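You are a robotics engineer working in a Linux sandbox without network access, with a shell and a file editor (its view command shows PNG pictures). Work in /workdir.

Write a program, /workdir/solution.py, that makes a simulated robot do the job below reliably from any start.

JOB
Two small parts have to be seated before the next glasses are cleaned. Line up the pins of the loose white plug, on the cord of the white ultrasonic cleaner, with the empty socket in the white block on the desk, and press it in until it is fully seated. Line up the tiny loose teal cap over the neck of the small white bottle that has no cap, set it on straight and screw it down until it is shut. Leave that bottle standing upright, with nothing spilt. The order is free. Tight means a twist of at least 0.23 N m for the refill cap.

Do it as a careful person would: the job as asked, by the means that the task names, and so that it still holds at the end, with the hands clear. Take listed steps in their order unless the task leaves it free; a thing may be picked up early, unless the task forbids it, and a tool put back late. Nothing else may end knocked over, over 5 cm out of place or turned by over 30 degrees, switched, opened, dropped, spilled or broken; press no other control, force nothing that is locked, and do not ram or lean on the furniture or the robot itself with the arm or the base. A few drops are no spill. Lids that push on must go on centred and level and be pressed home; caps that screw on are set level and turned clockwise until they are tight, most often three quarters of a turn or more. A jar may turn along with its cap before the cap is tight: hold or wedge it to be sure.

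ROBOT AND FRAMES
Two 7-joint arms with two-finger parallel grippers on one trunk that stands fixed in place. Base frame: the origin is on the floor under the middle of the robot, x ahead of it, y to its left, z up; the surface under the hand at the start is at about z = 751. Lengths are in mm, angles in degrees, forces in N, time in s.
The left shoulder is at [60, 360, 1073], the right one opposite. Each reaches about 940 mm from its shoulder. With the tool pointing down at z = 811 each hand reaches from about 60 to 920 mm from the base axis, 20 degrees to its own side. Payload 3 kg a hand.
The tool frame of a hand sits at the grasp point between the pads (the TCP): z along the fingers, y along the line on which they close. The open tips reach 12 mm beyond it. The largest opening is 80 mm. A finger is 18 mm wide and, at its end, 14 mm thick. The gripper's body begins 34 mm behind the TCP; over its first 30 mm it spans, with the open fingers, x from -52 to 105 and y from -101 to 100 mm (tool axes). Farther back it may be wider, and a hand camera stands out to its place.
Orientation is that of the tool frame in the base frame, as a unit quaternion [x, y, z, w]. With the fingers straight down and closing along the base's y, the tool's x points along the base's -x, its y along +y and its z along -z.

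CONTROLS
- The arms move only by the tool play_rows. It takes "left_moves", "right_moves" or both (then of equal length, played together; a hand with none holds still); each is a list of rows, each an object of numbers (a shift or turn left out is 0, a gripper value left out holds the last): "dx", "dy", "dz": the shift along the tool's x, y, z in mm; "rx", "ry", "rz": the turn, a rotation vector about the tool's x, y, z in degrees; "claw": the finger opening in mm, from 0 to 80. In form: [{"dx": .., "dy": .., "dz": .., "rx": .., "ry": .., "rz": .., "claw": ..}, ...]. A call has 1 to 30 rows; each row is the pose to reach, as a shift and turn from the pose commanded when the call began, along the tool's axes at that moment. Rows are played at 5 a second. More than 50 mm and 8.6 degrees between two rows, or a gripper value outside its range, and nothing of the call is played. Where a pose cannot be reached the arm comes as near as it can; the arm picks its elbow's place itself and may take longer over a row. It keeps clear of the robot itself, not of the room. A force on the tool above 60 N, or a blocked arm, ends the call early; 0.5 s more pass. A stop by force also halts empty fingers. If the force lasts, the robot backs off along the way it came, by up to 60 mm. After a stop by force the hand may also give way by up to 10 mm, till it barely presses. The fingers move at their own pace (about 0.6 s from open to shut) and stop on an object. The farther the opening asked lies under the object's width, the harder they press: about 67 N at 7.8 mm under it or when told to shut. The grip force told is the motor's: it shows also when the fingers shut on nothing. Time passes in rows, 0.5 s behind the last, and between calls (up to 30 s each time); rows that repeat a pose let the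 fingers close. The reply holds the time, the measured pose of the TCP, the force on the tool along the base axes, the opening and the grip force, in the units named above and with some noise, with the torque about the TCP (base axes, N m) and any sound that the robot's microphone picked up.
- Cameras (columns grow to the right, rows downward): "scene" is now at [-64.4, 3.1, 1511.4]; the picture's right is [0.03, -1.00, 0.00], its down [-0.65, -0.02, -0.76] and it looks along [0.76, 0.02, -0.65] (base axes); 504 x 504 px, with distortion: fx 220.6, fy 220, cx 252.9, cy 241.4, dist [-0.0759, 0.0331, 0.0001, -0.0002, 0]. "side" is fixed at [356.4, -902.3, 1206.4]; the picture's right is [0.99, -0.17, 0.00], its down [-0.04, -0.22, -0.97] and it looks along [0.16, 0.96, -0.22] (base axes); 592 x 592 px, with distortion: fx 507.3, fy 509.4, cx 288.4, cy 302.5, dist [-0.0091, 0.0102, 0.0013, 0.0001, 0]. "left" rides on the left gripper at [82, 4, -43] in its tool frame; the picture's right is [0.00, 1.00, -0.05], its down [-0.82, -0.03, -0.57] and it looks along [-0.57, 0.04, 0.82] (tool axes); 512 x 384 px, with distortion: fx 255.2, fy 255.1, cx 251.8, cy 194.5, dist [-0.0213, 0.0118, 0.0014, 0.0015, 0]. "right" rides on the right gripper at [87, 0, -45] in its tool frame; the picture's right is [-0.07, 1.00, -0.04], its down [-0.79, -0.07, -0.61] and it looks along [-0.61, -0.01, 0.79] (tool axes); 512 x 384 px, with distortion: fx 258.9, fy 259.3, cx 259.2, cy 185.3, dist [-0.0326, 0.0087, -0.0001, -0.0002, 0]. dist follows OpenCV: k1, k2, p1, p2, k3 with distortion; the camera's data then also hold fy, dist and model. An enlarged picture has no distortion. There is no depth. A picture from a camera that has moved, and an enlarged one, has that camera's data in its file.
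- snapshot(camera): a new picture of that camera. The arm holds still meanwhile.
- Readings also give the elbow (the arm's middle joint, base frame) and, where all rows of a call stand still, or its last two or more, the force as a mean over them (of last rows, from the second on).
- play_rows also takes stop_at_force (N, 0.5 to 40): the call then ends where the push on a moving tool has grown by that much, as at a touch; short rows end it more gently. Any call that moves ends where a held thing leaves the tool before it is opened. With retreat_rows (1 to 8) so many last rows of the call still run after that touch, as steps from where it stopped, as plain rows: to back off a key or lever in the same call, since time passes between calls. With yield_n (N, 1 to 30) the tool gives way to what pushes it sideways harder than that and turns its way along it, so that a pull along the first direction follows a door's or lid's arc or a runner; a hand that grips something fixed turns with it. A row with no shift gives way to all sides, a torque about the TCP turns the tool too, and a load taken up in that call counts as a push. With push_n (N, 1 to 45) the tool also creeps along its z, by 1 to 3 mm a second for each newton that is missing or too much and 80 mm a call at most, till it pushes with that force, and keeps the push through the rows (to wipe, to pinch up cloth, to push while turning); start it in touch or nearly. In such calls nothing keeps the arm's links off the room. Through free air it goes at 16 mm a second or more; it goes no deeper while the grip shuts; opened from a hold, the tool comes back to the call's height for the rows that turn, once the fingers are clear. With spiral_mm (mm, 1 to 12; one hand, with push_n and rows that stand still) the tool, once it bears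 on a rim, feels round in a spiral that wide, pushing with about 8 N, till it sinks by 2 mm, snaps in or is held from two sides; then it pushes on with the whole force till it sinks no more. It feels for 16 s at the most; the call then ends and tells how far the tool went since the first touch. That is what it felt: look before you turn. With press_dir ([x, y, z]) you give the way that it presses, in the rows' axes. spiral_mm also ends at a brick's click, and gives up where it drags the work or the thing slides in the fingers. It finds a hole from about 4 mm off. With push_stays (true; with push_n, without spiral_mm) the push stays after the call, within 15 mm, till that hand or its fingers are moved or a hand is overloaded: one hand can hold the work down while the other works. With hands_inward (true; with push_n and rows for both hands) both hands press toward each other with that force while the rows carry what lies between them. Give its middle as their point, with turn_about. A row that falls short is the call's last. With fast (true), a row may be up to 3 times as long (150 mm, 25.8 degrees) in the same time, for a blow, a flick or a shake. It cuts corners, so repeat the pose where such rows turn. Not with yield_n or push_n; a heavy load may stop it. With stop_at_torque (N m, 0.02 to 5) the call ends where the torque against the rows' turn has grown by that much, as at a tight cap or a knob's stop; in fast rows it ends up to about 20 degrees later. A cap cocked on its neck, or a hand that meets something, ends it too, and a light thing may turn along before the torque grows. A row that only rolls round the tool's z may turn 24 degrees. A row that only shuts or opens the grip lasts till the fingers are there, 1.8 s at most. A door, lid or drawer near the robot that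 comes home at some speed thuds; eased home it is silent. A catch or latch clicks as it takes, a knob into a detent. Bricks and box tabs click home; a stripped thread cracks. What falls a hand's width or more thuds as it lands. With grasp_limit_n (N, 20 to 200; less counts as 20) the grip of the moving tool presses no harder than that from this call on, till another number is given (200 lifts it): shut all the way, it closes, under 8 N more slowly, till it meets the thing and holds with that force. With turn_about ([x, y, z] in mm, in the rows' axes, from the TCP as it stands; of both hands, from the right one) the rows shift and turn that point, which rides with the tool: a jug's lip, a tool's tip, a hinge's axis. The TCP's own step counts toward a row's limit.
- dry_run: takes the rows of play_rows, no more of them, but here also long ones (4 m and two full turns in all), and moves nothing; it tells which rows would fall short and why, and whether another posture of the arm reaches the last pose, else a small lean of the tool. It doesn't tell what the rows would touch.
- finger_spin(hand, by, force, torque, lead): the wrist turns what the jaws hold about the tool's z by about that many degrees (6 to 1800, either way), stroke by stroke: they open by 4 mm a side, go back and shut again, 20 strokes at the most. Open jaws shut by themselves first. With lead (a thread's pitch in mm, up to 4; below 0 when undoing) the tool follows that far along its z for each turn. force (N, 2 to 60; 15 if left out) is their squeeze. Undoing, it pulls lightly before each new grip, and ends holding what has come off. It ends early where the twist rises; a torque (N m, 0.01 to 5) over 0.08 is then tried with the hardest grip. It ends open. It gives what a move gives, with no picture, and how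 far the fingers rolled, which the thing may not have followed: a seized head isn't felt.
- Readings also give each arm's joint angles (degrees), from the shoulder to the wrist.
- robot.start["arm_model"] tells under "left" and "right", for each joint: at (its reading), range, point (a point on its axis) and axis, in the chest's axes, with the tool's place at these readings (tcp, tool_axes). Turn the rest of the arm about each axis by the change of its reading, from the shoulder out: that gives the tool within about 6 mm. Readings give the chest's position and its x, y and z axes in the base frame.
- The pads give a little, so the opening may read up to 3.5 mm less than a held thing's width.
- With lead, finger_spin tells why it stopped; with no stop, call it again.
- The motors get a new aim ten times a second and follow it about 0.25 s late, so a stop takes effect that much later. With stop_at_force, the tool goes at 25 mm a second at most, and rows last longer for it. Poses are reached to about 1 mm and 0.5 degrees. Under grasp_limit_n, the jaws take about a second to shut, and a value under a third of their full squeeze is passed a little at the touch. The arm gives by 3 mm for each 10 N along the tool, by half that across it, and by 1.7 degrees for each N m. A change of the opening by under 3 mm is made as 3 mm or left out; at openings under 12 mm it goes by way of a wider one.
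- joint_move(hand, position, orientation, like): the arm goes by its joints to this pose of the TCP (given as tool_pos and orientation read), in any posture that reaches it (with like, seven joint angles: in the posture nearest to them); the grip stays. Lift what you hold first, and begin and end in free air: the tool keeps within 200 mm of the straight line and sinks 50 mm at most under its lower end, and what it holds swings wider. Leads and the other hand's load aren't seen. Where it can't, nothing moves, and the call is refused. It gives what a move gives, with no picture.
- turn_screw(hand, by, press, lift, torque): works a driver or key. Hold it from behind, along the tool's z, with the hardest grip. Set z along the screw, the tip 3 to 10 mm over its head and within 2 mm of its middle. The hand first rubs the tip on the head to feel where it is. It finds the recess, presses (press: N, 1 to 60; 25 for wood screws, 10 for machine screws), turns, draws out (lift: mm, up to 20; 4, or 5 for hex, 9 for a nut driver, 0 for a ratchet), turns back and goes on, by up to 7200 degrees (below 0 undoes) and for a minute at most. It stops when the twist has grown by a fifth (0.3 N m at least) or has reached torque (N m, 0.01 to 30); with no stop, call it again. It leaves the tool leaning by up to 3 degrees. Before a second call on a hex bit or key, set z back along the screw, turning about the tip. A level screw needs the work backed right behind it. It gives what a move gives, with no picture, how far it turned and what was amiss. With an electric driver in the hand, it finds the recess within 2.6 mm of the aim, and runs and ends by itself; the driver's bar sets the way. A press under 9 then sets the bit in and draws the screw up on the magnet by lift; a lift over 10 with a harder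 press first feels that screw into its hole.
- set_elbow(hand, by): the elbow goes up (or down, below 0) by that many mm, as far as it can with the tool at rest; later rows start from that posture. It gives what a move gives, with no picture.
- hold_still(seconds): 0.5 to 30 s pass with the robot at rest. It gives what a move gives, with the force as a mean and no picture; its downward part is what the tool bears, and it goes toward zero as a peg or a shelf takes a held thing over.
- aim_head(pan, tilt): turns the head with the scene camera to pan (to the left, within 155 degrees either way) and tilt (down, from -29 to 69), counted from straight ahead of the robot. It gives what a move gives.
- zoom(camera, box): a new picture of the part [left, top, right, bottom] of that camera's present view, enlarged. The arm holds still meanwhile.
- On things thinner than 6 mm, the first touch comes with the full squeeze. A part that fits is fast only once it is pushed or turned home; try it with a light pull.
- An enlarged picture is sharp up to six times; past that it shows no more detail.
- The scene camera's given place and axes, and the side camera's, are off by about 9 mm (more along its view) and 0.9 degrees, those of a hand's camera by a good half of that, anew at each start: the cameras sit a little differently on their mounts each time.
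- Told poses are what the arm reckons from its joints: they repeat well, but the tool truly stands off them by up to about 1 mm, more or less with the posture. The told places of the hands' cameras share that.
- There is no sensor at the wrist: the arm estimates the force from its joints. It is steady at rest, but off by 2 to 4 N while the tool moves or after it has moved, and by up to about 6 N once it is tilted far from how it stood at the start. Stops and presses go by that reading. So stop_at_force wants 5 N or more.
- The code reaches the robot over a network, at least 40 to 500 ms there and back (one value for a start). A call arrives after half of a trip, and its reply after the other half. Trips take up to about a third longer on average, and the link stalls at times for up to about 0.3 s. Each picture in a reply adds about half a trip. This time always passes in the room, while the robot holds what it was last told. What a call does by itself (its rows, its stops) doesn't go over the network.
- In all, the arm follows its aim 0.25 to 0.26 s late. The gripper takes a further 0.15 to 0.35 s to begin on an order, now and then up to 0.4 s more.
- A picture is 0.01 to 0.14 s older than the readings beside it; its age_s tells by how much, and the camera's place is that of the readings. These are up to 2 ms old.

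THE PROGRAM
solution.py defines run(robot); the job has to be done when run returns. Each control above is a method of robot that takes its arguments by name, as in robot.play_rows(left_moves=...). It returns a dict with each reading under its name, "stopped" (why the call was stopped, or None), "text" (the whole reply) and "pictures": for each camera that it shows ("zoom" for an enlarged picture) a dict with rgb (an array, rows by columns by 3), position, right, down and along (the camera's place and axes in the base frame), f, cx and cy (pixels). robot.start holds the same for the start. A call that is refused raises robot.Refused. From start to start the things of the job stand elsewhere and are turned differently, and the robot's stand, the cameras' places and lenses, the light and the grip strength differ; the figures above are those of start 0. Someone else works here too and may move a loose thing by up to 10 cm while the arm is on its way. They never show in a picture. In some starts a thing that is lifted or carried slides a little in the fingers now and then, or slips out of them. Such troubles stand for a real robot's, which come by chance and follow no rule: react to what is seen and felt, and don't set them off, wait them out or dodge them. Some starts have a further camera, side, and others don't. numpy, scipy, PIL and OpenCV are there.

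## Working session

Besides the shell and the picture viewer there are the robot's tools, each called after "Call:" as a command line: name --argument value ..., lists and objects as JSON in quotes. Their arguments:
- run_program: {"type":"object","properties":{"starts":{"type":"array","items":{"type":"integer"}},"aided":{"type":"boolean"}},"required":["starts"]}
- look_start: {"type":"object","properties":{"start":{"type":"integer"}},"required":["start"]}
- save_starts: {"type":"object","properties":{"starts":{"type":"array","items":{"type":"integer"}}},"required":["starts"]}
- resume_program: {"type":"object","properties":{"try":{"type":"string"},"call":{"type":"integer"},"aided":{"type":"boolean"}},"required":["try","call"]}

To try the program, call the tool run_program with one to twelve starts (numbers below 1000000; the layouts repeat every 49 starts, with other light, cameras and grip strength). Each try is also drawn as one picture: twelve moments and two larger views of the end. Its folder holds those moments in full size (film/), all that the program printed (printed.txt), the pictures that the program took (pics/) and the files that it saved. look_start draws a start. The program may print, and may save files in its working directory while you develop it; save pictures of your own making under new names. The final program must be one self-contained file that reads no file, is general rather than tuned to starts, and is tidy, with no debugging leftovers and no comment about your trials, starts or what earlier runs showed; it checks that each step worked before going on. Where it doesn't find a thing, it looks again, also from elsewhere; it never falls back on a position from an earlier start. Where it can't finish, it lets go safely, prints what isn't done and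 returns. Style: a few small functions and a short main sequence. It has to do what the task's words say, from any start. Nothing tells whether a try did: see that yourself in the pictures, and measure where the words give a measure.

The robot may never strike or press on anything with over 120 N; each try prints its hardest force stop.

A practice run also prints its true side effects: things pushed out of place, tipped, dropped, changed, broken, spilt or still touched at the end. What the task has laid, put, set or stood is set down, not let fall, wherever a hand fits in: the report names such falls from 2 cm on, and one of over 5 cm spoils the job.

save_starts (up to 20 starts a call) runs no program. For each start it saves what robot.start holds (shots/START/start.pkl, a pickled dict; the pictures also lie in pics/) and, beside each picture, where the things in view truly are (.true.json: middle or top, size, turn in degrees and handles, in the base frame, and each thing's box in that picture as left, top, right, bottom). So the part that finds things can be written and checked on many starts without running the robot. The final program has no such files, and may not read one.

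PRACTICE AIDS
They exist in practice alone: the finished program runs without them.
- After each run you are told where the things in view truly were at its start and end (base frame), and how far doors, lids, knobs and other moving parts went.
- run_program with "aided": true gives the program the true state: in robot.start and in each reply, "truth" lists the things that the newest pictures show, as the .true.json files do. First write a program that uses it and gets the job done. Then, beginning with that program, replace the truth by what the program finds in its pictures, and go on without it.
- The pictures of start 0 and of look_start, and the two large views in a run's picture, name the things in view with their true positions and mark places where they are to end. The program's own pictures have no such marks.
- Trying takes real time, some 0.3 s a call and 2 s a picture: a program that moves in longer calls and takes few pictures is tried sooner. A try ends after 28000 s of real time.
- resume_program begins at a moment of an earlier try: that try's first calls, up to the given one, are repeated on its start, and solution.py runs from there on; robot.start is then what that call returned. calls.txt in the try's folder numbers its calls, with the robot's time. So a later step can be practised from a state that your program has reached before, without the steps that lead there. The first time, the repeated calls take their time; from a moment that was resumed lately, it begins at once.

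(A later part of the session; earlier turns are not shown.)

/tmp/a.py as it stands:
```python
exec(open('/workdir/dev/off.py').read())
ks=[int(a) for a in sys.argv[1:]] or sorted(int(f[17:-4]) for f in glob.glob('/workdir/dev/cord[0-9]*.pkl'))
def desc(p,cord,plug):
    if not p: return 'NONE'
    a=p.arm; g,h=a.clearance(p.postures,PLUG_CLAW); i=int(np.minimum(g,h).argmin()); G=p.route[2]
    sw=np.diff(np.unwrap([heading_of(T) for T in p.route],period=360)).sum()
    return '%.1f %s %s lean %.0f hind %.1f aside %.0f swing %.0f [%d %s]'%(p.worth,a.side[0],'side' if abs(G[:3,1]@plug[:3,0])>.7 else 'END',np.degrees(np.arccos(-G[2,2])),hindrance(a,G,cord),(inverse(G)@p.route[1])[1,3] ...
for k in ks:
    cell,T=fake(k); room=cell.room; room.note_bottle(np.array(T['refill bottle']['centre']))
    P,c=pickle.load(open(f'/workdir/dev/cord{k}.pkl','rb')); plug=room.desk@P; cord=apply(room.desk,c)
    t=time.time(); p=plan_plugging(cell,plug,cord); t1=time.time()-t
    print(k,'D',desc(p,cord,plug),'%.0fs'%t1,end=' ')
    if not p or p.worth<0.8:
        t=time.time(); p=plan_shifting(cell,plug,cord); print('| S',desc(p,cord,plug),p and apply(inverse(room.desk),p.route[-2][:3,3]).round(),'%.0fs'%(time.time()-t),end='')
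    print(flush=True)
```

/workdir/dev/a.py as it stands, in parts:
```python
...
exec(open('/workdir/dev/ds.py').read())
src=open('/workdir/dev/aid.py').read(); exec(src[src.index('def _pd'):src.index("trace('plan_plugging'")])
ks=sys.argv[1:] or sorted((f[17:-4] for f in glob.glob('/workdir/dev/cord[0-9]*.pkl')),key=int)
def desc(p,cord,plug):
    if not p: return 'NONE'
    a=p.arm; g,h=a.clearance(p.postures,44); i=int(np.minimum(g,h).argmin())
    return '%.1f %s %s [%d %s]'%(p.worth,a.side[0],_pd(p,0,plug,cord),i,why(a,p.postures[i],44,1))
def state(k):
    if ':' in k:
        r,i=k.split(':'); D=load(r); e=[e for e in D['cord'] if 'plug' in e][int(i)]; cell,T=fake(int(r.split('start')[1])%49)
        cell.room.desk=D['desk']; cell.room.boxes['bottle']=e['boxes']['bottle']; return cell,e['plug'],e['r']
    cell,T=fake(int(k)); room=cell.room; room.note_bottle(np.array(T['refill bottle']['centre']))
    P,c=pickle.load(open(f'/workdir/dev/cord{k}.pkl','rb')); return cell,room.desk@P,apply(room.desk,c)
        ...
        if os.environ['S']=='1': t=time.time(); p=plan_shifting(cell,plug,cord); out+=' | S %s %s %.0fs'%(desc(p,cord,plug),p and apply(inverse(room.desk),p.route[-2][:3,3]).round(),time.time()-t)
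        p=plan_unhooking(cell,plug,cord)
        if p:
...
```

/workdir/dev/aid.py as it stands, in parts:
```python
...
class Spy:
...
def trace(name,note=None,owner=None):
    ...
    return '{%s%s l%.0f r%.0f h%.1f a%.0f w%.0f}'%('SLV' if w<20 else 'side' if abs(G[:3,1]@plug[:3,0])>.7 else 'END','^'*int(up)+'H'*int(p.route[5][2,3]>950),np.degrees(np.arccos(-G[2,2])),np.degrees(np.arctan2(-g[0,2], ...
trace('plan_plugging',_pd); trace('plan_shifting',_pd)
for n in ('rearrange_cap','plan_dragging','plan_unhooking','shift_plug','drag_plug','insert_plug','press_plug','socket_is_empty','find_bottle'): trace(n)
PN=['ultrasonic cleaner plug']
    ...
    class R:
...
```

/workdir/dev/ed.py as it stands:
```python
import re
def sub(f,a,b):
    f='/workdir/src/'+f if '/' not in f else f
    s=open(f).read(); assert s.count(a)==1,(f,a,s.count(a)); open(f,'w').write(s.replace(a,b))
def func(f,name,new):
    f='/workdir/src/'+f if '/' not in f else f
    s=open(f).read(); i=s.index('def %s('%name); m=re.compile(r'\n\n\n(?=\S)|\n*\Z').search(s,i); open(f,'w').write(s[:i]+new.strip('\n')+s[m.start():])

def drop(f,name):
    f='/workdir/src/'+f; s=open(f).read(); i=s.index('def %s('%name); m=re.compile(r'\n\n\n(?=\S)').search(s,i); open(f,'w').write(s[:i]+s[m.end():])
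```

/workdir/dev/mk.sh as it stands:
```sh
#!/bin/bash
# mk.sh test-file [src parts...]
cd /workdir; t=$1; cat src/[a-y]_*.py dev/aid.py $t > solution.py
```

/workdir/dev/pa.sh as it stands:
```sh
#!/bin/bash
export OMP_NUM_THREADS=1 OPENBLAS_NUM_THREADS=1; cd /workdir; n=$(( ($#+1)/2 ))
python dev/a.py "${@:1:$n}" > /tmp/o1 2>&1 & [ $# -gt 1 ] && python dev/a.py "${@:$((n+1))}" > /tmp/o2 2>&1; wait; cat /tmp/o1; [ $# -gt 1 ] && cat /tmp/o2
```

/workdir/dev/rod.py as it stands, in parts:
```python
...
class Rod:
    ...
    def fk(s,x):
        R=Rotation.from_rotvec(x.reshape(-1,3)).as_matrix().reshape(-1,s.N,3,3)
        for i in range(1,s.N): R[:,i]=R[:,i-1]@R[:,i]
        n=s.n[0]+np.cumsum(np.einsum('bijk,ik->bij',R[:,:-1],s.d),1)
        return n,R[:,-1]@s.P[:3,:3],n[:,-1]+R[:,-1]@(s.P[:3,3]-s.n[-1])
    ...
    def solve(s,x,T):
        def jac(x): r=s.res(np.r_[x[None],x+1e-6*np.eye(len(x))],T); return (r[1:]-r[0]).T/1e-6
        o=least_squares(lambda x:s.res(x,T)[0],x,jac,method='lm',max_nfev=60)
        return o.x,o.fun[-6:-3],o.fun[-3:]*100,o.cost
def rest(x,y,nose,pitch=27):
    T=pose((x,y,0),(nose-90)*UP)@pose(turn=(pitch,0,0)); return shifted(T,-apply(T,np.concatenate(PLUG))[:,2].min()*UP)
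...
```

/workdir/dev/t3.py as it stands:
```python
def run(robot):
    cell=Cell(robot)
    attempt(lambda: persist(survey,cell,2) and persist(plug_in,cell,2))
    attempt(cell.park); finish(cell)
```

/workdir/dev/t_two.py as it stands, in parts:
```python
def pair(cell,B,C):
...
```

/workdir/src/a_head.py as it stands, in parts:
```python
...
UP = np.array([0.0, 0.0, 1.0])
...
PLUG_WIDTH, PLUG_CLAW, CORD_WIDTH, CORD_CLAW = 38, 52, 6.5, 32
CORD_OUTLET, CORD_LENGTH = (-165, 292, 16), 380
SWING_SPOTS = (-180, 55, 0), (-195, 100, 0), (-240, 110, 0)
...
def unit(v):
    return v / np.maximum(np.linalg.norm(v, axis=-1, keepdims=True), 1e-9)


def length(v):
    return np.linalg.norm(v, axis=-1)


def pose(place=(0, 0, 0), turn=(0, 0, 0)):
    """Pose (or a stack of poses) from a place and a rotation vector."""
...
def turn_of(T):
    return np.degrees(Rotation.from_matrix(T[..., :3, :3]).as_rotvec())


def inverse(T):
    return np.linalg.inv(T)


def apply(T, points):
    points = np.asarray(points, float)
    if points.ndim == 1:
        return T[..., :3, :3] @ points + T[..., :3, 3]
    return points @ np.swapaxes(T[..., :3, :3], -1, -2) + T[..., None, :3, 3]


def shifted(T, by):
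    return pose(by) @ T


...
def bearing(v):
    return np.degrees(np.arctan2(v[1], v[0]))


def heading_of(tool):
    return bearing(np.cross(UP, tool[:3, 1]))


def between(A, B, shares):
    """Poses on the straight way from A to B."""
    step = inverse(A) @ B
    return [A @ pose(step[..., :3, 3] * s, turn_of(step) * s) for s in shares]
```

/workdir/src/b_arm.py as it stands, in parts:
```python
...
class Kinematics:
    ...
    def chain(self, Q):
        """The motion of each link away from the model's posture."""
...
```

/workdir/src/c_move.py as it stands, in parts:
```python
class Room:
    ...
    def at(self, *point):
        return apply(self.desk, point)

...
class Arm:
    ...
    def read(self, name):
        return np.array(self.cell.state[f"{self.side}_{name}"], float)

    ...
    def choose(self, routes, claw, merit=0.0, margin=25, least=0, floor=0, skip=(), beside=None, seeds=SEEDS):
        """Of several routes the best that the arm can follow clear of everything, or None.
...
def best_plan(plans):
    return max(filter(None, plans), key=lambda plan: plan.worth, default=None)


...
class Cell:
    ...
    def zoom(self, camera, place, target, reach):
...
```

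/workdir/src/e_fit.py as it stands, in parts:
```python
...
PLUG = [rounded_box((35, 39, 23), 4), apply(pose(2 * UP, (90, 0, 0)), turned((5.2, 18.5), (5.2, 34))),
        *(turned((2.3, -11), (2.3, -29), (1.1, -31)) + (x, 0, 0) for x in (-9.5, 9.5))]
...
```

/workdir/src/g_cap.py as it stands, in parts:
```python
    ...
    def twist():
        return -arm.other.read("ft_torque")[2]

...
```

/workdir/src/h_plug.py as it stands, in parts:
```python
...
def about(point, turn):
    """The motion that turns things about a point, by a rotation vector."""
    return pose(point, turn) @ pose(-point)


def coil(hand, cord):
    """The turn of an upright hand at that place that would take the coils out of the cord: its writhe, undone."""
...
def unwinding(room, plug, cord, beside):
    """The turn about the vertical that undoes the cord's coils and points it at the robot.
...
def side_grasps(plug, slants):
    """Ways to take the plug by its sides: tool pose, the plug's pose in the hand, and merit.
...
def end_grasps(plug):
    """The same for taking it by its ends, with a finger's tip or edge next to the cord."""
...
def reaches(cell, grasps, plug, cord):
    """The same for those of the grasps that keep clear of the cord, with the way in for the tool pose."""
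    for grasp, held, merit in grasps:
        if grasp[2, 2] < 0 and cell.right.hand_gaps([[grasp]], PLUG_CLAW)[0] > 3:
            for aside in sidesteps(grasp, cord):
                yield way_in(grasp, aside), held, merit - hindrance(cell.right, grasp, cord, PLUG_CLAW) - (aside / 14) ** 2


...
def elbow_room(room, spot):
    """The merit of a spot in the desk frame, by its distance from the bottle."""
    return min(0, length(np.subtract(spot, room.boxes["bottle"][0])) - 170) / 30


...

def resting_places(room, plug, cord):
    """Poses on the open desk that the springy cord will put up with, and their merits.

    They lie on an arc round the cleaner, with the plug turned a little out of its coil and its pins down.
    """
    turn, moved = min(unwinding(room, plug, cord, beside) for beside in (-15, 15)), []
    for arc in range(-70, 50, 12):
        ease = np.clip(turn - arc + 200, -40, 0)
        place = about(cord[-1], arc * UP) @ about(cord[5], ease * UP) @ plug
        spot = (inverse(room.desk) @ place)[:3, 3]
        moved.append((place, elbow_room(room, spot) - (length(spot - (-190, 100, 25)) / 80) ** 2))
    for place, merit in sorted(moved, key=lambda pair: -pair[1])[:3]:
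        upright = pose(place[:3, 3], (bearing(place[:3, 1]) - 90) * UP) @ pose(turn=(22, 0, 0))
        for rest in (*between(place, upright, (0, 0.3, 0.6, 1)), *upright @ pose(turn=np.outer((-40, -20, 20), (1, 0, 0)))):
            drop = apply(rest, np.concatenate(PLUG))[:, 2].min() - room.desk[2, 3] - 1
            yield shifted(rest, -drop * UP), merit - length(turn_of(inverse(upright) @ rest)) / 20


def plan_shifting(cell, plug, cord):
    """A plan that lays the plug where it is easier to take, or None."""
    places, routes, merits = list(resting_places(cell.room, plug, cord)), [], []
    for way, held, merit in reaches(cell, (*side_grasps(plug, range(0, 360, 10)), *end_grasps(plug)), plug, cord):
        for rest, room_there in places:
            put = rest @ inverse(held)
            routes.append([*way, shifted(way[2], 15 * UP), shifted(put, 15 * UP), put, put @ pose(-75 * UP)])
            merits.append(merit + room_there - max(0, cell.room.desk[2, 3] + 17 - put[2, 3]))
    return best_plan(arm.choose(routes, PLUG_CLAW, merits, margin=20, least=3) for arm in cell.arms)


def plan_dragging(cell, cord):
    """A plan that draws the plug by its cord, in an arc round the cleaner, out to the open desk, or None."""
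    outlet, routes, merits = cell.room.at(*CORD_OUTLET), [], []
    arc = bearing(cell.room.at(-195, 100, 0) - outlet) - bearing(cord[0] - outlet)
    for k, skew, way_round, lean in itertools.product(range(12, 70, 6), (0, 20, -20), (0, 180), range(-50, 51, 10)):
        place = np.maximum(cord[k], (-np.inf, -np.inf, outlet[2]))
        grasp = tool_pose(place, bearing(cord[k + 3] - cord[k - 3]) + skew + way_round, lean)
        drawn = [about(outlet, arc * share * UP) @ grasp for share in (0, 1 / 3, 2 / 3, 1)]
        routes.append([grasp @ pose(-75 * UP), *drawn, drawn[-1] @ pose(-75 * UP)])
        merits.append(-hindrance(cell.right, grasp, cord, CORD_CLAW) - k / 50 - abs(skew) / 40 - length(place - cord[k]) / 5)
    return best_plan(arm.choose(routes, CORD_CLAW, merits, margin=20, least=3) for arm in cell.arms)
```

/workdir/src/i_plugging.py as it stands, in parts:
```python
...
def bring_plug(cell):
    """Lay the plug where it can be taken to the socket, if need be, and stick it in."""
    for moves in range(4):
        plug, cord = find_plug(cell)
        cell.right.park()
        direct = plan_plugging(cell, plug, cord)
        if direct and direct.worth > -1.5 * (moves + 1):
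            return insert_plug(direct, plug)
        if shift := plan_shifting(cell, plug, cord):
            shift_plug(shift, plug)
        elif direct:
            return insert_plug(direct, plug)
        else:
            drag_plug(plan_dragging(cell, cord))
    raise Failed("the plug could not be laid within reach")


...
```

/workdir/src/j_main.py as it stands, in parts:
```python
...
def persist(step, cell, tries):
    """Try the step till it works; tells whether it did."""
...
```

```bash
cd /workdir && cat > dev/rod3.py <<'EOF'
import os,re; os.environ['LIB']='1'
exec(open('/workdir/dev/rod.py').read())
def wrench(T,F,M):
    foot=apply(T,(0,0,-31)); Mf=M+np.cross(T[:3,3]-foot,F); yh=unit(T[:3,1]*(1,1,0)); return Mf@yh,Mf[2],Mf@np.cross(yh,UP)
class Soft(Rod):
    def __init__(s,P,c,lim): Rod.__init__(s,P,c); s.lim=np.radians(lim); s.x=np.zeros(3*s.N); s.T=P
    def go(s,T,step=12):
        d=inverse(s.T)@T; n=int(max(length(d[:3,3]),length(turn_of(d)))/step)+1
        for U in between(s.T,T,np.arange(1,n+1)/n):
            s.x,F,M,E=s.solve(s.x,U); X=s.x.reshape(-1,3); m=length(X)[:,None]; s.peak=np.degrees(m.max())
            if m.max()>s.lim:
                pl=X*np.maximum(0,1-s.lim/(m+1e-9)); nn,R,p=s.fk(pl.ravel()); A=Rotation.from_rotvec(pl).as_matrix()
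                for i in range(1,s.N): A[i]=A[i-1]@A[i]
                s.n=np.r_[s.n[:1],nn[0]]; s.d=np.diff(s.n,axis=0); s.P=pose(p[0],turn_of(R[0])); s.x=np.einsum('ijk,ik->ij',A,X-pl).ravel()
        s.T=T; return F,wrench(T,F,M)
if os.environ.get('FIT'):
  for r in ks:
    cell,plug,cord=state(r+':0'); I=inverse(cell.room.desk); _,Q,q=state(r+':1'); Q=I@Q; q=apply(I,q); way=[]
    for l in open(f'/workdir/runs/{r}/long.txt'):
        if 'shift_plug' in l: break
        m=re.search(r'play_ (\w) \S+ (\[.*?\]).* gap (\S+) \S+ \[(.*?)\]',l)
        if m and 33<float(m[3])<42:
            arm=cell.left if m[1]=='l' else cell.right; T=arm.kin.chain(np.array(m[4].split(),float)[None])[0,6]@arm.kin.tool; T[:3,3]=eval(m[2]); way.append(T)
    way=[I@T@inverse(way[0])@plug for T in way]
    for lim in (12,16,20,25,30,90):
        rod=Soft(I@plug,apply(I,cord),lim); pk=0
        for T in way: w0=rod.go(T); pk=max(pk,rod.peak)
        F,w=rod.go(Q); print(r,lim,'peak %.0f'%pk,'put',w0[0][:2].round(2),np.round(w0[1],1),'seen',F[:2].round(2),np.round(w,1),'err %.0f'%cdist(rod.fk(rod.x)[0][0],q).min(1).mean(),flush=True)
EOF
FIT=1 python dev/rod3.py 066_start263 067_start263 067_start288 067_start282 065_start263 065_start288 064_start282
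```

```text
066_start263 12 peak 21 put [0.02 0.17] [  2.3  12.2 -12.5] seen [-0.01 -0.03] [ 24.   -2.6 -20.9] err 15
066_start263 16 peak 25 put [0.02 0.2 ] [-3.6 15.9 -3.5] seen [-0.01 -0.01] [ 12.1   1.2 -13.7] err 15
066_start263 20 peak 29 put [0.01 0.26] [-1.3 20.4 -0.8] seen [-0.02  0.05] [  9.5   6.9 -10.3] err 15
066_start263 25 peak 34 put [0.02 0.23] [ 2.  18.2  1.4] seen [-0.01  0.05] [11.2  6.9 -6.6] err 14
066_start263 30 peak 39 put [0.03 0.11] [0.9 6.5 3.7] seen [ 0.   -0.05] [14.6 -4.3 -8.5] err 12
066_start263 90 peak 48 put [ 0.06 -0.18] [ -2.1 -23.5  10.2] seen [ 0.06 -0.25] [ -9.  -30.2  12.1] err 16
067_start263 12 peak 22 put [0.01 0.3 ] [ 7.3 21.7  8. ] seen [0.01 0.23] [  6.6  19.  -14.5] err 15
067_start263 16 peak 25 put [0.04 0.43] [17.3 26.3 14.9] seen [0.02 0.4 ] [ 2.  31.7  3. ] err 15
067_start263 20 peak 28 put [0.06 0.33] [13.7 14.8 14.4] seen [0.04 0.32] [ 3.4 21.8  7. ] err 14
067_start263 25 peak 32 put [0.08 0.19] [ 5.5 -0.5 11.9] seen [0.07 0.2 ] [2.8 6.2 9.7] err 13
067_start263 30 peak 35 put [0.09 0.02] [ -4.5 -14.4   8. ] seen [0.08 0.05] [-0.2 -9.8 10.3] err 12
067_start263 90 peak 37 put [ 0.09 -0.16] [-17.4 -28.9   2. ] seen [ 0.1  -0.12] [ -5.  -27.7  10.3] err 11
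067_start288 12 peak 23 put [0.12 0.22] [ 0.4 22.1 -6. ] seen [0.04 0.04] [10.5  5.6 -2.3] err 20
067_start288 16 peak 25 put [0.12 0.25] [-0.6 25.5 -6.5] seen [0.01 0.02] [10.3  3.9 -6.5] err 19
067_start288 20 peak 29 put [0.11 0.27] [-1.9 28.  -5. ] seen [-0.01  0.  ] [ 4.4  3.1 -6.7] err 18
067_start288 25 peak 34 put [0.08 0.17] [-2.7 16.4 -2.5] seen [-0.02 -0.02] [2.  0.8 0.4] err 17
067_start288 30 peak 39 put [0.05 0.05] [-4.3  2.5 -1.4] seen [-0.02 -0.05] [-0.3 -4.   7.3] err 15
067_start288 90 peak 53 put [-0.06 -0.37] [ -6.8 -54.7   6.2] seen [-0.07 -0.26] [-15.8 -29.1  12.6] err 21
067_start282 12 peak 17 put [-0.09 -0.13] [  4.   -9.1 -15.6] seen [-0.09 -0.1 ] [ 2.4  1.  -5.9] err 10
067_start282 16 peak 20 put [-0.03 -0.05] [  8.4  -2.3 -17.8] seen [-0.09 -0.09] [ 4.   3.1 -5.1] err 10
067_start282 20 peak 23 put [0.05 0.05] [  9.6   7.3 -13.4] seen [-0.04 -0.03] [ 3.2  3.4 -1.5] err 17
067_start282 25 peak 28 put [0.11 0.15] [ 9.1 16.7 -5.3] seen [0.   0.03] [2.1 2.9 2.4] err 18
067_start282 30 peak 32 put [0.12 0.21] [ 8.  24.7  2.8] seen [0.04 0.07] [2.  2.  5.8] err 18
067_start282 90 peak 36 put [0.1  0.24] [ 7.2 29.6  9.3] seen [0.07 0.08] [1.5 1.2 8.8] err 16
065_start263 12 peak 15 put [ 0.04 -0.08] [  0.6 -10.    7.9] seen [0.03 0.  ] [-2.4 -0.2  5.7] err 4
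065_start263 16 peak 16 put [ 0.05 -0.1 ] [  0.7 -12.6   8.6] seen [ 0.03 -0.01] [-1.5 -1.7  4.1] err 4
065_start263 20 peak 16 put [ 0.05 -0.1 ] [  0.7 -12.8   8.6] seen [ 0.03 -0.01] [-1.5 -1.8  4. ] err 4
065_start263 25 peak 16 put [ 0.05 -0.1 ] [  0.7 -12.8   8.6] seen [ 0.03 -0.01] [-1.5 -1.8  4. ] err 4
065_start263 30 peak 16 put [ 0.05 -0.1 ] [  0.7 -12.8   8.6] seen [ 0.03 -0.01] [-1.5 -1.8  4. ] err 4
065_start263 90 peak 16 put [ 0.05 -0.1 ] [  0.7 -12.8   8.6] seen [ 0.03 -0.01] [-1.5 -1.8  4. ] err 4
065_start288 12 peak 17 put [-0.01 -0.11] [  1.5 -11.1   6.1] seen [0.06 0.06] [-2.4  3.8  1.6] err 5
065_start288 16 peak 20 put [-0.02 -0.14] [  2.2 -14.8   6.9] seen [0.05 0.03] [-1.2  2.1  0.7] err 5
065_start288 20 peak 21 put [-0.03 -0.17] [  2.5 -17.9   7.6] seen [0.04 0.01] [-0.1  0.5  0.2] err 4
065_start288 25 peak 21 put [-0.03 -0.17] [  2.5 -18.4   7.7] seen [ 0.04 -0.  ] [0.1 0.1 0.1] err 4
065_start288 30 peak 21 put [-0.03 -0.17] [  2.5 -18.4   7.7] seen [ 0.04 -0.  ] [0.1 0.1 0.1] err 4
065_start288 90 peak 21 put [-0.03 -0.17] [  2.5 -18.4   7.7] seen [ 0.04 -0.  ] [0.1 0.1 0.1] err 4
064_start282 12 peak 16 put [-0.06  0.15] [-0.1 10.2  9.3] seen [-0.01  0.01] [ 9.  -6.1  5.6] err 11
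064_start282 16 peak 21 put [-0.07  0.18] [-0.8 13.7 11.6] seen [-0.02  0.04] [ 7.2 -4.6  4.9] err 10
064_start282 20 peak 25 put [-0.08  0.2 ] [-1.8 16.8 14.4] seen [-0.03  0.07] [ 5.1 -3.2  4.4] err 8
064_start282 25 peak 30 put [-0.09  0.23] [-3.2 20.2 18.4] seen [-0.04  0.11] [ 2.2 -1.6  3.9] err 6
064_start282 30 peak 35 put [-0.1   0.26] [-4.5 23.  22.7] seen [-0.05  0.14] [-0.6  0.1  3.6] err 6
064_start282 90 peak 37 put [-0.1  0.3] [-5.8 25.2 26.9] seen [-0.06  0.18] [-3.4  1.5  3.4] err 5
```

```bash
cd /workdir && cat > dev/rod4.py <<'EOF'
exec(open('/workdir/dev/rod3.py').read())
import copy
O=np.array(CORD_OUTLET,float)
for k in ks:
    k,side=k.rsplit('/'); side=int(side)
    cell,plug,cord=state(k); I=inverse(cell.room.desk); P=I@plug; n0=bearing(P[:3,1]); B=-100
    w=coil(apply(plug,(20*side,0,0)),cord); turns=B-n0+np.arange(-720,721,360); turn=turns[abs(turns-w).argmin()]
    print(k,side,'writhe %.0f turn %.0f'%(w,turn),'len %.0f'%(length(np.diff(cord,axis=0)).sum()+24))
    u=np.array([np.cos(np.radians(B)),np.sin(np.radians(B)),0])
    for D in (330,375):
        rod=Soft(P,apply(I,cord),28); pk=0
        for s in np.linspace(0,1,5):
            p=P[:3,3]+(O+230*u-P[:3,3])*s; rod.go(shifted(rest(*p[:2],n0+turn*s,10),35*UP)); pk=max(pk,rod.peak)
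        F,_=rod.go(shifted(rest(*(O+D*u)[:2],B,10),25*UP)); out='  D %d pull %.1f:'%(D,length(F))
        for d in (340,310,280,250):
            if d<D:
                T=rest(*(O+d*u)[:2],B); F,ww=rod.go(T); out+=' | %d F%.2f r%.1f y%.1f p%.0f'%(d,length(F[:2]),*ww)
        print(out,flush=True)
EOF
export OMP_NUM_THREADS=1; (python dev/rod4.py 065_start263:0/-1 065_start288:0/-1 065_start282:0/1 065_start282:0/-1 > /tmp/o1 &  python dev/rod4.py 065_start277:0/1 065_start277:0/-1 063_start269:0/1 063_start262:0/1 063_start260:0/1 > /tmp/o2; wait); cat /tmp/o1 /tmp/o2
```

```text
065_start263:0 -1 writhe 395 turn 566 len 401
  D 330 pull 0.7: | 310 F0.36 r2.9 y-6.9 p-25 | 280 F0.09 r3.5 y-4.5 p-26 | 250 F0.14 r4.3 y-1.4 p-25
  D 375 pull 1.6: | 340 F0.37 r-0.0 y-3.9 p-21 | 310 F0.02 r0.9 y-2.8 p-25 | 280 F0.20 r1.4 y-0.5 p-26 | 250 F0.35 r1.9 y2.9 p-25
065_start288:0 -1 writhe 342 turn 230 len 401
  D 330 pull 0.6: | 310 F0.07 r-4.9 y-20.1 p-3 | 280 F0.29 r-2.8 y-27.3 p-15 | 250 F0.34 r-1.9 y-28.1 p-17
  D 375 pull 2.3: | 340 F0.09 r-1.5 y-11.8 p-2 | 310 F0.21 r1.2 y-23.4 p-12 | 280 F0.29 r2.8 y-28.0 p-15 | 250 F0.32 r3.2 y-28.2 p-14
065_start282:0 1 writhe -210 turn -84 len 401
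  D 330 pull 0.5: | 310 F0.29 r-0.4 y21.4 p11 | 280 F0.18 r1.4 y21.9 p6 | 250 F0.14 r3.3 y21.5 p1
  D 375 pull 1.2: | 340 F0.38 r-2.1 y13.5 p10 | 310 F0.18 r-0.0 y15.0 p4 | 280 F0.10 r1.6 y15.1 p-1 | 250 F0.11 r3.7 y14.8 p-5
065_start282:0 -1 writhe 455 turn 276 len 401
  D 330 pull 0.5: | 310 F0.16 r-4.8 y-23.5 p8 | 280 F0.07 r-5.1 y-25.8 p-2 | 250 F0.13 r-5.3 y-26.1 p-10
  D 375 pull 1.3: | 340 F0.26 r-2.3 y-14.1 p12 | 310 F0.05 r-2.0 y-20.0 p3 | 280 F0.11 r-1.8 y-24.2 p-4 | 250 F0.18 r-1.6 y-27.1 p-9
065_start277:0 1 writhe -134 turn -41 len 403
  D 330 pull 0.4: | 310 F0.25 r-7.0 y19.2 p10 | 280 F0.17 r-4.2 y21.6 p8 | 250 F0.15 r-2.0 y23.2 p5
  D 375 pull 1.1: | 340 F0.36 r-8.3 y12.5 p9 | 310 F0.19 r-5.6 y16.0 p4 | 280 F0.12 r-3.2 y18.2 p1 | 250 F0.12 r-1.0 y19.7 p-3
065_start277:0 -1 writhe 416 turn 319 len 403
  D 330 pull 0.2: | 310 F0.08 r9.8 y-8.6 p-1 | 280 F0.04 r9.1 y-15.8 p-1 | 250 F0.12 r8.5 y-21.3 p-2
  D 375 pull 1.3: | 340 F0.31 r10.2 y2.4 p-1 | 310 F0.07 r9.8 y-8.0 p-1 | 280 F0.04 r9.3 y-15.2 p-2 | 250 F0.12 r8.7 y-20.7 p-2
063_start269:0 1 writhe -172 turn -21 len 401
  D 330 pull 0.5: | 310 F0.32 r-3.2 y24.8 p2 | 280 F0.22 r-0.4 y24.2 p-1 | 250 F0.18 r2.1 y23.4 p-4
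  D 375 pull 1.2: | 340 F0.30 r-4.4 y19.3 p-1 | 310 F0.15 r-1.2 y18.1 p-7 | 280 F0.11 r1.5 y16.8 p-11 | 250 F0.12 r4.0 y15.5 p-14
063_start262:0 1 writhe -32 turn 89 len 402
  D 330 pull 0.6: | 310 F0.34 r-4.4 y4.9 p-5 | 280 F0.19 r-0.8 y0.9 p-11 | 250 F0.07 r2.5 y-4.0 p-15
  D 375 pull 1.4: | 340 F0.35 r-6.6 y6.1 p-1 | 310 F0.14 r-3.6 y3.0 p-9 | 280 F0.02 r-0.8 y-0.8 p-14 | 250 F0.08 r1.9 y-4.9 p-17
063_start260:0 1 writhe -399 turn -448 len 397
  D 330 pull 0.3: | 310 F0.01 r-0.7 y19.0 p-11 | 280 F0.09 r-3.1 y24.6 p-15 | 250 F0.14 r-4.3 y25.6 p-15
  D 375 pull 1.6: | 340 F0.04 r1.4 y13.3 p-9 | 310 F0.14 r-1.5 y22.5 p-15 | 280 F0.21 r-3.1 y25.7 p-17 | 250 F0.24 r-3.7 y25.9 p-16
```

```bash
cd /workdir && cat > dev/rod5.py <<'EOF'
exec(open('/workdir/dev/rod3.py').read())
import copy
O=np.array(CORD_OUTLET,float)
for k in ks:
    k,side=k.rsplit('/'); side=int(side)
    cell,plug,cord=state(k); I=inverse(cell.room.desk); P=I@plug; n0=bearing(P[:3,1]); print(k,side,'nose %.0f'%n0,P[:2,3].round())
    for over,spot in itertools.product((180,270,360),((-240,110),(-180,55),(-190,-30))):
        rod=Soft(P,apply(I,cord),28); turn=-side*over
        for s in np.linspace(0,1,7):
            rod.go(shifted(rest(*(P[:2,3]+(spot-P[:2,3])*s),n0+turn*s,10),50*UP),15)
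        v=np.r_[spot,turn].astype(float)
        for it in range(60):
            F,w=rod.go(rest(v[0],v[1],n0+v[2]),30); v+=np.clip(np.r_[F[:2]*60,w[1]*1.2],-8,8)
            if length(np.r_[F[:2]/.1,w[1]/3])<1: break
        n=apply(inverse(rod.T),rod.fk(rod.x)[0][0]); n=ndimage.zoom(n,(6,1),order=1)[:-8]
        print('  over %d %s -> %s turn %.0f F%.2f r%.1f y%.1f p%.0f clear %.0f'%(over,spot,v[:2].round(),v[2],length(F[:2]),*w,length(n[:,:2]).min()),flush=True)
EOF
export OMP_NUM_THREADS=1; (python dev/rod5.py 065_start263:0/-1 065_start288:0/-1 065_start282:0/1 > /tmp/o1 &  python dev/rod5.py 065_start282:0/-1 065_start277:0/1 063_start269:0/1 > /tmp/o2; wait); cat /tmp/o1 /tmp/o2
```

```text
065_start263:0 -1 nose 54 [-149.   89.]
  over 180 (-240, 110) -> [-212.   84.] turn 102 F0.05 r-4.2 y-2.3 p8 clear 11
  over 180 (-180, 55) -> [-139.   82.] turn 78 F0.03 r-0.6 y-2.7 p7 clear 14
  over 180 (-190, -30) -> [-156.   42.] turn 102 F0.07 r2.2 y-2.1 p4 clear 49
  over 270 (-240, 110) -> [-176.   74.] turn 128 F0.05 r-10.7 y-2.5 p3 clear 15
  over 270 (-180, 55) -> [-124.   79.] turn 102 F0.04 r-8.6 y-2.7 p7 clear 18
  over 270 (-190, -30) -> [-154.  -19.] turn 188 F0.05 r-3.9 y-2.3 p-4 clear 45
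  over 360 (-240, 110) -> [-212.  100.] turn 314 F0.05 r18.9 y-2.5 p-7 clear 26
  over 360 (-180, 55) -> [-164.   74.] turn 337 F0.03 r16.0 y-0.6 p-7 clear 24
  over 360 (-190, -30) -> [-160.  -15.] turn 295 F0.01 r5.1 y-2.5 p1 clear 31
065_start288:0 -1 nose 30 [-218.   91.]
  over 180 (-240, 110) -> [-255.   66.] turn 131 F0.02 r-3.3 y-0.9 p4 clear 39
  over 180 (-180, 55) -> [-173.   57.] turn 118 F0.07 r1.7 y0.6 p5 clear 37
  over 180 (-190, -30) -> [-168.   58.] turn 92 F0.09 r4.2 y-0.1 p1 clear 52
  over 270 (-240, 110) -> [-275.   48.] turn 199 F0.01 r-7.0 y-2.2 p-6 clear 13
  over 270 (-180, 55) -> [-183.   10.] turn 207 F0.03 r-7.4 y-2.6 p-4 clear 12
  over 270 (-190, -30) -> [-166.  -12.] turn 194 F0.09 r-4.6 y-1.0 p-1 clear 46
  over 360 (-240, 110) -> [-230.   23.] turn 231 F0.00 r-4.1 y-2.3 p-10 clear 11
  over 360 (-180, 55) -> [-145.    1.] turn 229 F0.03 r-6.2 y-2.5 p-9 clear 15
  over 360 (-190, -30) -> [-168.  -25.] turn 290 F0.01 r5.2 y-2.6 p-5 clear 33
065_start282:0 1 nose -16 [-226.  180.]
  over 180 (-240, 110) -> [-233.  184.] turn -73 F0.00 r5.7 y2.6 p-1 clear 8
  over 180 (-180, 55) -> [-169.   96.] turn -145 F0.09 r-7.8 y1.5 p-16 clear 5
  over 180 (-190, -30) -> [-212.   11.] turn -134 F0.04 r-6.9 y1.2 p-13 clear 49
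  over 270 (-240, 110) -> [-153.  163.] turn -150 F0.05 r-5.4 y2.5 p-13 clear 18
  over 270 (-180, 55) -> [-144.  123.] turn -176 F0.04 r-7.0 y2.5 p-9 clear 28
  over 270 (-190, -30) -> [-186.   -4.] turn -237 F0.01 r-7.6 y2.9 p-6 clear 5
  over 360 (-240, 110) -> [-156.  152.] turn -199 F0.04 r-5.2 y2.6 p-9 clear 25
  over 360 (-180, 55) -> [-186.   44.] turn -334 F0.07 r-14.3 y1.5 p5 clear 69
  over 360 (-190, -30) -> [-196.   18.] turn -310 F0.04 r-12.8 y2.5 p-1 clear 52
065_start282:0 -1 nose -16 [-226.  180.]
  over 180 (-240, 110) -> [-200.  157.] turn 34 F0.01 r0.4 y-2.9 p5 clear 9
  over 180 (-180, 55) -> [-184.  148.] turn 37 F0.03 r-0.0 y-2.7 p6 clear 7
  over 180 (-190, -30) -> [-201.  134.] turn 51 F0.05 r-2.0 y-2.5 p3 clear 37
  over 270 (-240, 110) -> [-212.  161.] turn 111 F0.04 r-2.7 y-2.7 p7 clear 13
  over 270 (-180, 55) -> [-202.  159.] turn 93 F0.05 r-0.9 y-2.6 p6 clear 18
  over 270 (-190, -30) -> [-190.   55.] turn 191 F0.07 r3.1 y-2.1 p4 clear 63
  over 360 (-240, 110) -> [-213.  126.] turn 329 F0.04 r9.4 y-2.1 p-20 clear 20
  over 360 (-180, 55) -> [-163.   71.] turn 326 F0.04 r8.5 y-2.6 p-16 clear 24
  over 360 (-190, -30) -> [-170.    2.] turn 281 F0.06 r0.5 y-2.2 p-2 clear 55
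065_start277:0 1 nose -59 [-257.  232.]
  over 180 (-240, 110) -> [-288.  136.] turn -133 F0.08 r-11.7 y1.4 p-21 clear 45
  over 180 (-180, 55) -> [-197.   78.] turn -156 F0.07 r-21.5 y1.1 p-13 clear 47
  over 180 (-190, -30) -> [-201.   12.] turn -137 F0.07 r-12.4 y2.2 p2 clear 39
  over 270 (-240, 110) -> [-136.  152.] turn -164 F0.05 r-5.4 y2.5 p-5 clear 30
  over 270 (-180, 55) -> [-96. 177.] turn -132 F0.05 r-4.7 y2.4 p-4 clear 47
  over 270 (-190, -30) -> [-188.   52.] turn -277 F0.09 r1.8 y-0.9 p10 clear 9
  over 360 (-240, 110) -> [-254.   90.] turn -326 F0.06 r-8.7 y1.9 p3 clear 72
  over 360 (-180, 55) -> [-182.   35.] turn -323 F0.06 r-10.4 y0.8 p-7 clear 72
  over 360 (-190, -30) -> [-187.   44.] turn -373 F0.06 r8.2 y-2.0 p12 clear 13
063_start269:0 1 nose -79 [-244.  228.]
  over 180 (-240, 110) -> [-161.  237.] turn -56 F0.05 r-1.0 y2.6 p-4 clear 12
  over 180 (-180, 55) -> [-124.  209.] turn -81 F0.05 r-2.7 y2.5 p-4 clear 32
  over 180 (-190, -30) -> [-185.   28.] turn -210 F0.05 r-6.6 y-2.5 p3 clear 36
  over 270 (-240, 110) -> [-172.  252.] turn -64 F0.06 r-3.2 y2.2 p-4 clear 19
  over 270 (-180, 55) -> [-150.  252.] turn -76 F0.06 r-3.5 y2.3 p-4 clear 1
  over 270 (-190, -30) -> [-134.  103.] turn -160 F0.06 r-6.3 y2.4 p-3 clear 48
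  over 360 (-240, 110) -> [-213.   83.] turn -295 F0.09 r0.5 y1.5 p-0 clear 65
  over 360 (-180, 55) -> [-171.   35.] turn -312 F0.07 r2.3 y1.8 p-2 clear 69
  over 360 (-190, -30) -> [-182.   -8.] turn -314 F0.07 r-0.1 y1.9 p1 clear 71
```

```bash
cd /workdir && python - <<'EOF'
exec(open('dev/ed.py').read())
func('h_plug.py','swings','''
def twirl(room, grasp, places, turn):
    """Poses of the upright hand at these places of the desk frame, turning evenly on the way."""
    headings = heading_of(grasp) + np.linspace(0, turn, len(places))
    return pose(apply(room.desk, places), np.outer(headings, UP)) * (1, -1, -1, 1)


def swings(room, grasp, turn):
    """Ways, with their merits, to turn the hand over the open desk. A cord still coiled bears no pull.

    A wide turn to the right can also be spared, by drawing the coil up and out into a twist.
    """
    here = (inverse(room.desk) @ grasp)[:3, 3] * (1, 1, 0)
    for spot, early, short in itertools.product(SWING_SPOTS, (0, 0.5, 1), (0, 40, 80)):
        places = np.linspace(here + early * (spot - here), spot, 4)
        pull = max(0, length(places[0] - CORD_OUTLET) - length(here - CORD_OUTLET))
        yield (twirl(room, grasp, places + 85 * UP, turn - np.clip(turn, -short, short)),
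               elbow_room(room, spot) - pull / 30 - short / 200 - abs(turn) / 400)
    if turn < -120:
        places = (-220, 150, 100), (-225, 165, 300), (-215, 75, 245), (-170, 10, 170)
        yield twirl(room, grasp, places, turn + 360), elbow_room(room, (-220, 150, 0)) - 2
''')
func('h_plug.py','resting_places','''
def standing(plug):
    """The plug's pose when it stands on its pins and its cord, at the same place."""
    return pose(plug[:3, 3], (bearing(plug[:3, 1]) - 90) * UP) @ pose(turn=(22, 0, 0))


def way_down(room, rest, held):
    """Poses that set the held plug on the desk, turned like rest and under it, and take the hand away."""
    put = shifted(rest, (room.desk[2, 3] + 1 - apply(rest, np.concatenate(PLUG))[:, 2].min()) * UP) @ inverse(held)
    put[2, 3] = max(put[2, 3], room.desk[2, 3] + 15)
    return [shifted(put, 15 * UP), put, put @ pose(-75 * UP)]


def resting_places(room, plug, cord):
    """Poses on the open desk that the springy cord will put up with, and their merits.

    They lie on an arc round the cleaner, with the plug turned a little out of its coil and its pins down.
    """
    turn, moved = min(unwinding(room, plug, cord, beside) for beside in (-15, 15)), []
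    for arc in range(-70, 50, 12):
        ease = np.clip(turn - arc + 200, -40, 0)
        place = about(cord[-1], arc * UP) @ about(cord[5], ease * UP) @ plug
        spot = (inverse(room.desk) @ place)[:3, 3]
        moved.append((place, elbow_room(room, spot) - (length(spot - (-190, 100, 25)) / 80) ** 2))
    for place, merit in sorted(moved, key=lambda pair: -pair[1])[:3]:
        upright = standing(place)
        for rest in (*between(place, upright, (0, 0.3, 0.6, 1)), *upright @ pose(turn=np.outer((-40, -20, 20), (1, 0, 0)))):
            yield rest, merit - length(turn_of(inverse(upright) @ rest)) / 20
''')
func('h_plug.py','plan_shifting','''
def plan_shifting(cell, plug, cord):
    """A plan that lays the plug where it is easier to take, or None."""
    places, routes, merits = list(resting_places(cell.room, plug, cord)), [], []
    for way, held, merit in reaches(cell, (*side_grasps(plug, range(0, 360, 10)), *end_grasps(plug)), plug, cord):
        for rest, room_there in places:
            routes.append([*way, shifted(way[2], 15 * UP), *way_down(cell.room, rest, held)])
            merits.append(merit + room_there)
    return best_plan(arm.choose(routes, PLUG_CLAW, merits, margin=20, least=3) for arm in cell.arms)


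def is_hooked(plug, cord):
    """Whether the cord doubles back right over the plug."""
    x, y, z = apply(inverse(plug), cord[:70]).T
    return ((abs(x) < 20) & (y > -10) & (z > 10)).any()


def plan_unhooking(cell, plug, cord):
    """A plan that turns the plug out from under its cord, stretches that till it gives, and lays it back; or None."""
    room, routes, merits = cell.room, [], []
    for way, held, merit in reaches(cell, end_grasps(plug), plug, cord):
        turn = -200 * np.sign(apply(inverse(held), -40 * UP)[0])
        for spot, x, share in itertools.product(SWING_SPOTS, (-160, -190), (0.62, 0.5, 0.75)):
            places = [*np.linspace((inverse(room.desk) @ way[2])[:3, 3] + 50 * UP, spot + 85 * UP, 3), (x, -35, 70)]
            rest = standing(pose(room.at(x, 30, 0), turn * share * UP) @ pose(turn=turn_of(plug)))
            routes.append([*way, shifted(way[2], 15 * UP), *twirl(room, way[2], places, turn), *way_down(room, rest, held)])
            merits.append(merit + elbow_room(room, spot) + elbow_room(room, (x, 0, 0)) - 5 * abs(share - 0.62))
    return best_plan(arm.choose(routes, PLUG_CLAW, merits, margin=20, least=3) for arm in cell.arms)
''')
sub('i_plugging.py','''        if shift := plan_shifting(cell, plug, cord):''','''        if shift := is_hooked(plug, cord) and plan_unhooking(cell, plug, cord) or plan_shifting(cell, plug, cord):''')
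sub('/workdir/dev/aid.py',"trace('plan_shifting',_pd)","trace('plan_shifting',_pd); trace('plan_unhooking',_pd)")
sub('/workdir/dev/aid.py',"'plan_dragging','plan_unhooking',","'plan_dragging',")
sub('/workdir/dev/t3.py',"persist(plug_in,cell,2)","persist(plug_in,cell,3)")
s=open('dev/a.py').read(); i=s.index("        p=plan_unhooking"); j=s.index("    print(out")
open('dev/a.py','w').write(s[:i]+"        if is_hooked(plug,cord): t=time.time(); out+=' | U %s %.0fs'%(desc(plan_unhooking(cell,plug,cord),cord,plug),time.time()-t)\n"+s[j:])
EOF
S=1 dev/pa.sh 065_start263:0 065_start288:0 065_start282:0 065_start277:0 063_start269:0 063_start260:0 067_start282:1 067_start288:1 065_start263:1 065_start282:2
```

```text
065_start263:0 roll -0 D NONE 0s | S 0.8 r {END l40 r-36 h0.0 a0 w-62} [5 floor#10:21] [-213.   92.   31.] 1s | U -0.9 r {END l30 r-24 h0.0 a-0 w100} [10 lamp#28:20] 1s
065_start288:0 roll 4 D NONE 0s | S 1.0 r {END l32 r-36 h0.0 a0 w2} [5 floor#10:19] [-221.  106.   31.] 1s | U 0.5 r {END l20 r-24 h0.0 a-0 w124} [10 lamp#28:21] 2s
065_start282:0 roll -2 D NONE 0s | S -0.2 r {END l30 r12 h0.5 a-0 w-14} [2 floor#10:23] [-191.  126.   38.] 1s | U -0.5 r {END l30 r12 h0.5 a-0 w-124} [10 shelf#28:16] 1s
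065_start277:0 roll -1 D -10.6 r {side^H l13 r6 h5.8 a24 w-99} [8 floor#22:13] 4s | S -3.4 r {side l55 r18 h2.8 a-0 w20} [4 cleaner#22:7] [-214.  172.   37.] 1s
063_start269:0 roll -2 D -8.9 r {sideH l57 r-12 h6.0 a-12 w66} [1 bottle#11:31] 1s | S -0.8 r {side l23 r5 h1.9 a0 w9} [5 cleaner#19:24] [-214.  185.   37.] 1s
063_start260:0 roll -2 D NONE 0s | S NONE None 0s
067_start282:1 roll 90 D NONE 0s | S NONE None 0s
067_start288:1 roll -64 D NONE 0s | S -0.3 r {END l28 r36 h0.5 a-0 w38} [2 floor#22:22] [-196.  106.   33.] 1s
065_start263:1 roll 70 D NONE 0s | S -0.4 r {END l14 r-84 h0.0 a0 w-1} [5 floor#20:24] [-205.  105.   45.] 1s | U NONE 1s
065_start282:2 roll -1 D NONE 4s | S -2.7 r {side l59 r-180 h0.5 a-0 w-2} [2 floor#18:5] [-183.   85.   29.] 1s | U NONE 0s
```

```bash
cd /workdir && python - <<'EOF'
exec(open('dev/ed.py').read())
func('h_plug.py','plan_unhooking','''
def plan_unhooking(cell, plug, cord):
    """A plan that turns the plug out from under its cord, stretches that till it gives, and lays it back; or None."""
    room, routes, merits = cell.room, [], []
    for way, held, merit in reaches(cell, end_grasps(plug), plug, cord):
        turn, here = -200 * np.sign(apply(inverse(held), -40 * UP)[0]), (inverse(room.desk) @ way[2])[:3, 3]
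        for spot, x, share, erect in itertools.product(SWING_SPOTS, (-160, -190), (0.62, 0.5, 0.75), (1, 0.6, 0.2)):
            swing = twirl(room, way[2], [*np.linspace(here + 50 * UP, spot + 85 * UP, 3), (x, -35, 70)], turn)
            turned = pose(room.at(x, 30, 0), turn * share * UP) @ pose(turn=turn_of(plug))
            rest, = between(turned, standing(turned), [erect])
            routes.append([*way, shifted(way[2], 15 * UP), *swing, *way_down(room, rest, held)])
            merits.append(merit + elbow_room(room, spot) + elbow_room(room, (x, 0, 0)) + erect - 5 * abs(share - 0.62))
    return best_plan(arm.choose(routes, PLUG_CLAW, merits, margin=20, least=3) for arm in cell.arms)
''')
EOF
S=1 dev/pa.sh 065_start263:0 065_start288:0 065_start282:0 065_start263:1 065_start288:1 065_start288:2; dev/mk.sh dev/t3.py
```

```text
065_start263:0 roll -0 D NONE 0s | S 0.8 r {END l40 r-36 h0.0 a0 w-62} [5 floor#10:21] [-213.   92.   31.] 1s | U 0.1 r {END l30 r-24 h0.0 a-0 w100} [10 lamp#28:20] 2s
065_start288:0 roll 4 D NONE 0s | S 1.0 r {END l32 r-36 h0.0 a0 w2} [5 floor#10:19] [-221.  106.   31.] 1s | U 1.5 r {END l20 r-24 h0.0 a-0 w124} [10 lamp#28:21] 9s
065_start282:0 roll -2 D NONE 0s | S -0.2 r {END l30 r12 h0.5 a-0 w-14} [2 floor#10:23] [-191.  126.   38.] 1s | U 0.5 r {END l30 r12 h0.5 a-0 w-124} [10 shelf#28:16] 1s
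065_start263:1 roll 70 D NONE 0s | S -0.4 r {END l14 r-84 h0.0 a0 w-1} [5 floor#20:24] [-205.  105.   45.] 1s | U 1.3 r {END l14 r-84 h0.0 a-0 w122} [6 shelf end#26:28] 3s
065_start288:1 roll 35 D NONE 0s | S 0.9 r {END l30 r-36 h0.0 a0 w26} [5 floor#10:19] [-201.  101.   31.] 1s
065_start288:2 roll 66 D NONE 0s | S 1.0 r {END l30 r-36 h0.0 a0 w38} [2 floor#22:19] [-195.  106.   31.] 1s | U 1.5 r {END l42 r-24 h0.0 a-0 w124} [9 floor#22:22] 13s
```

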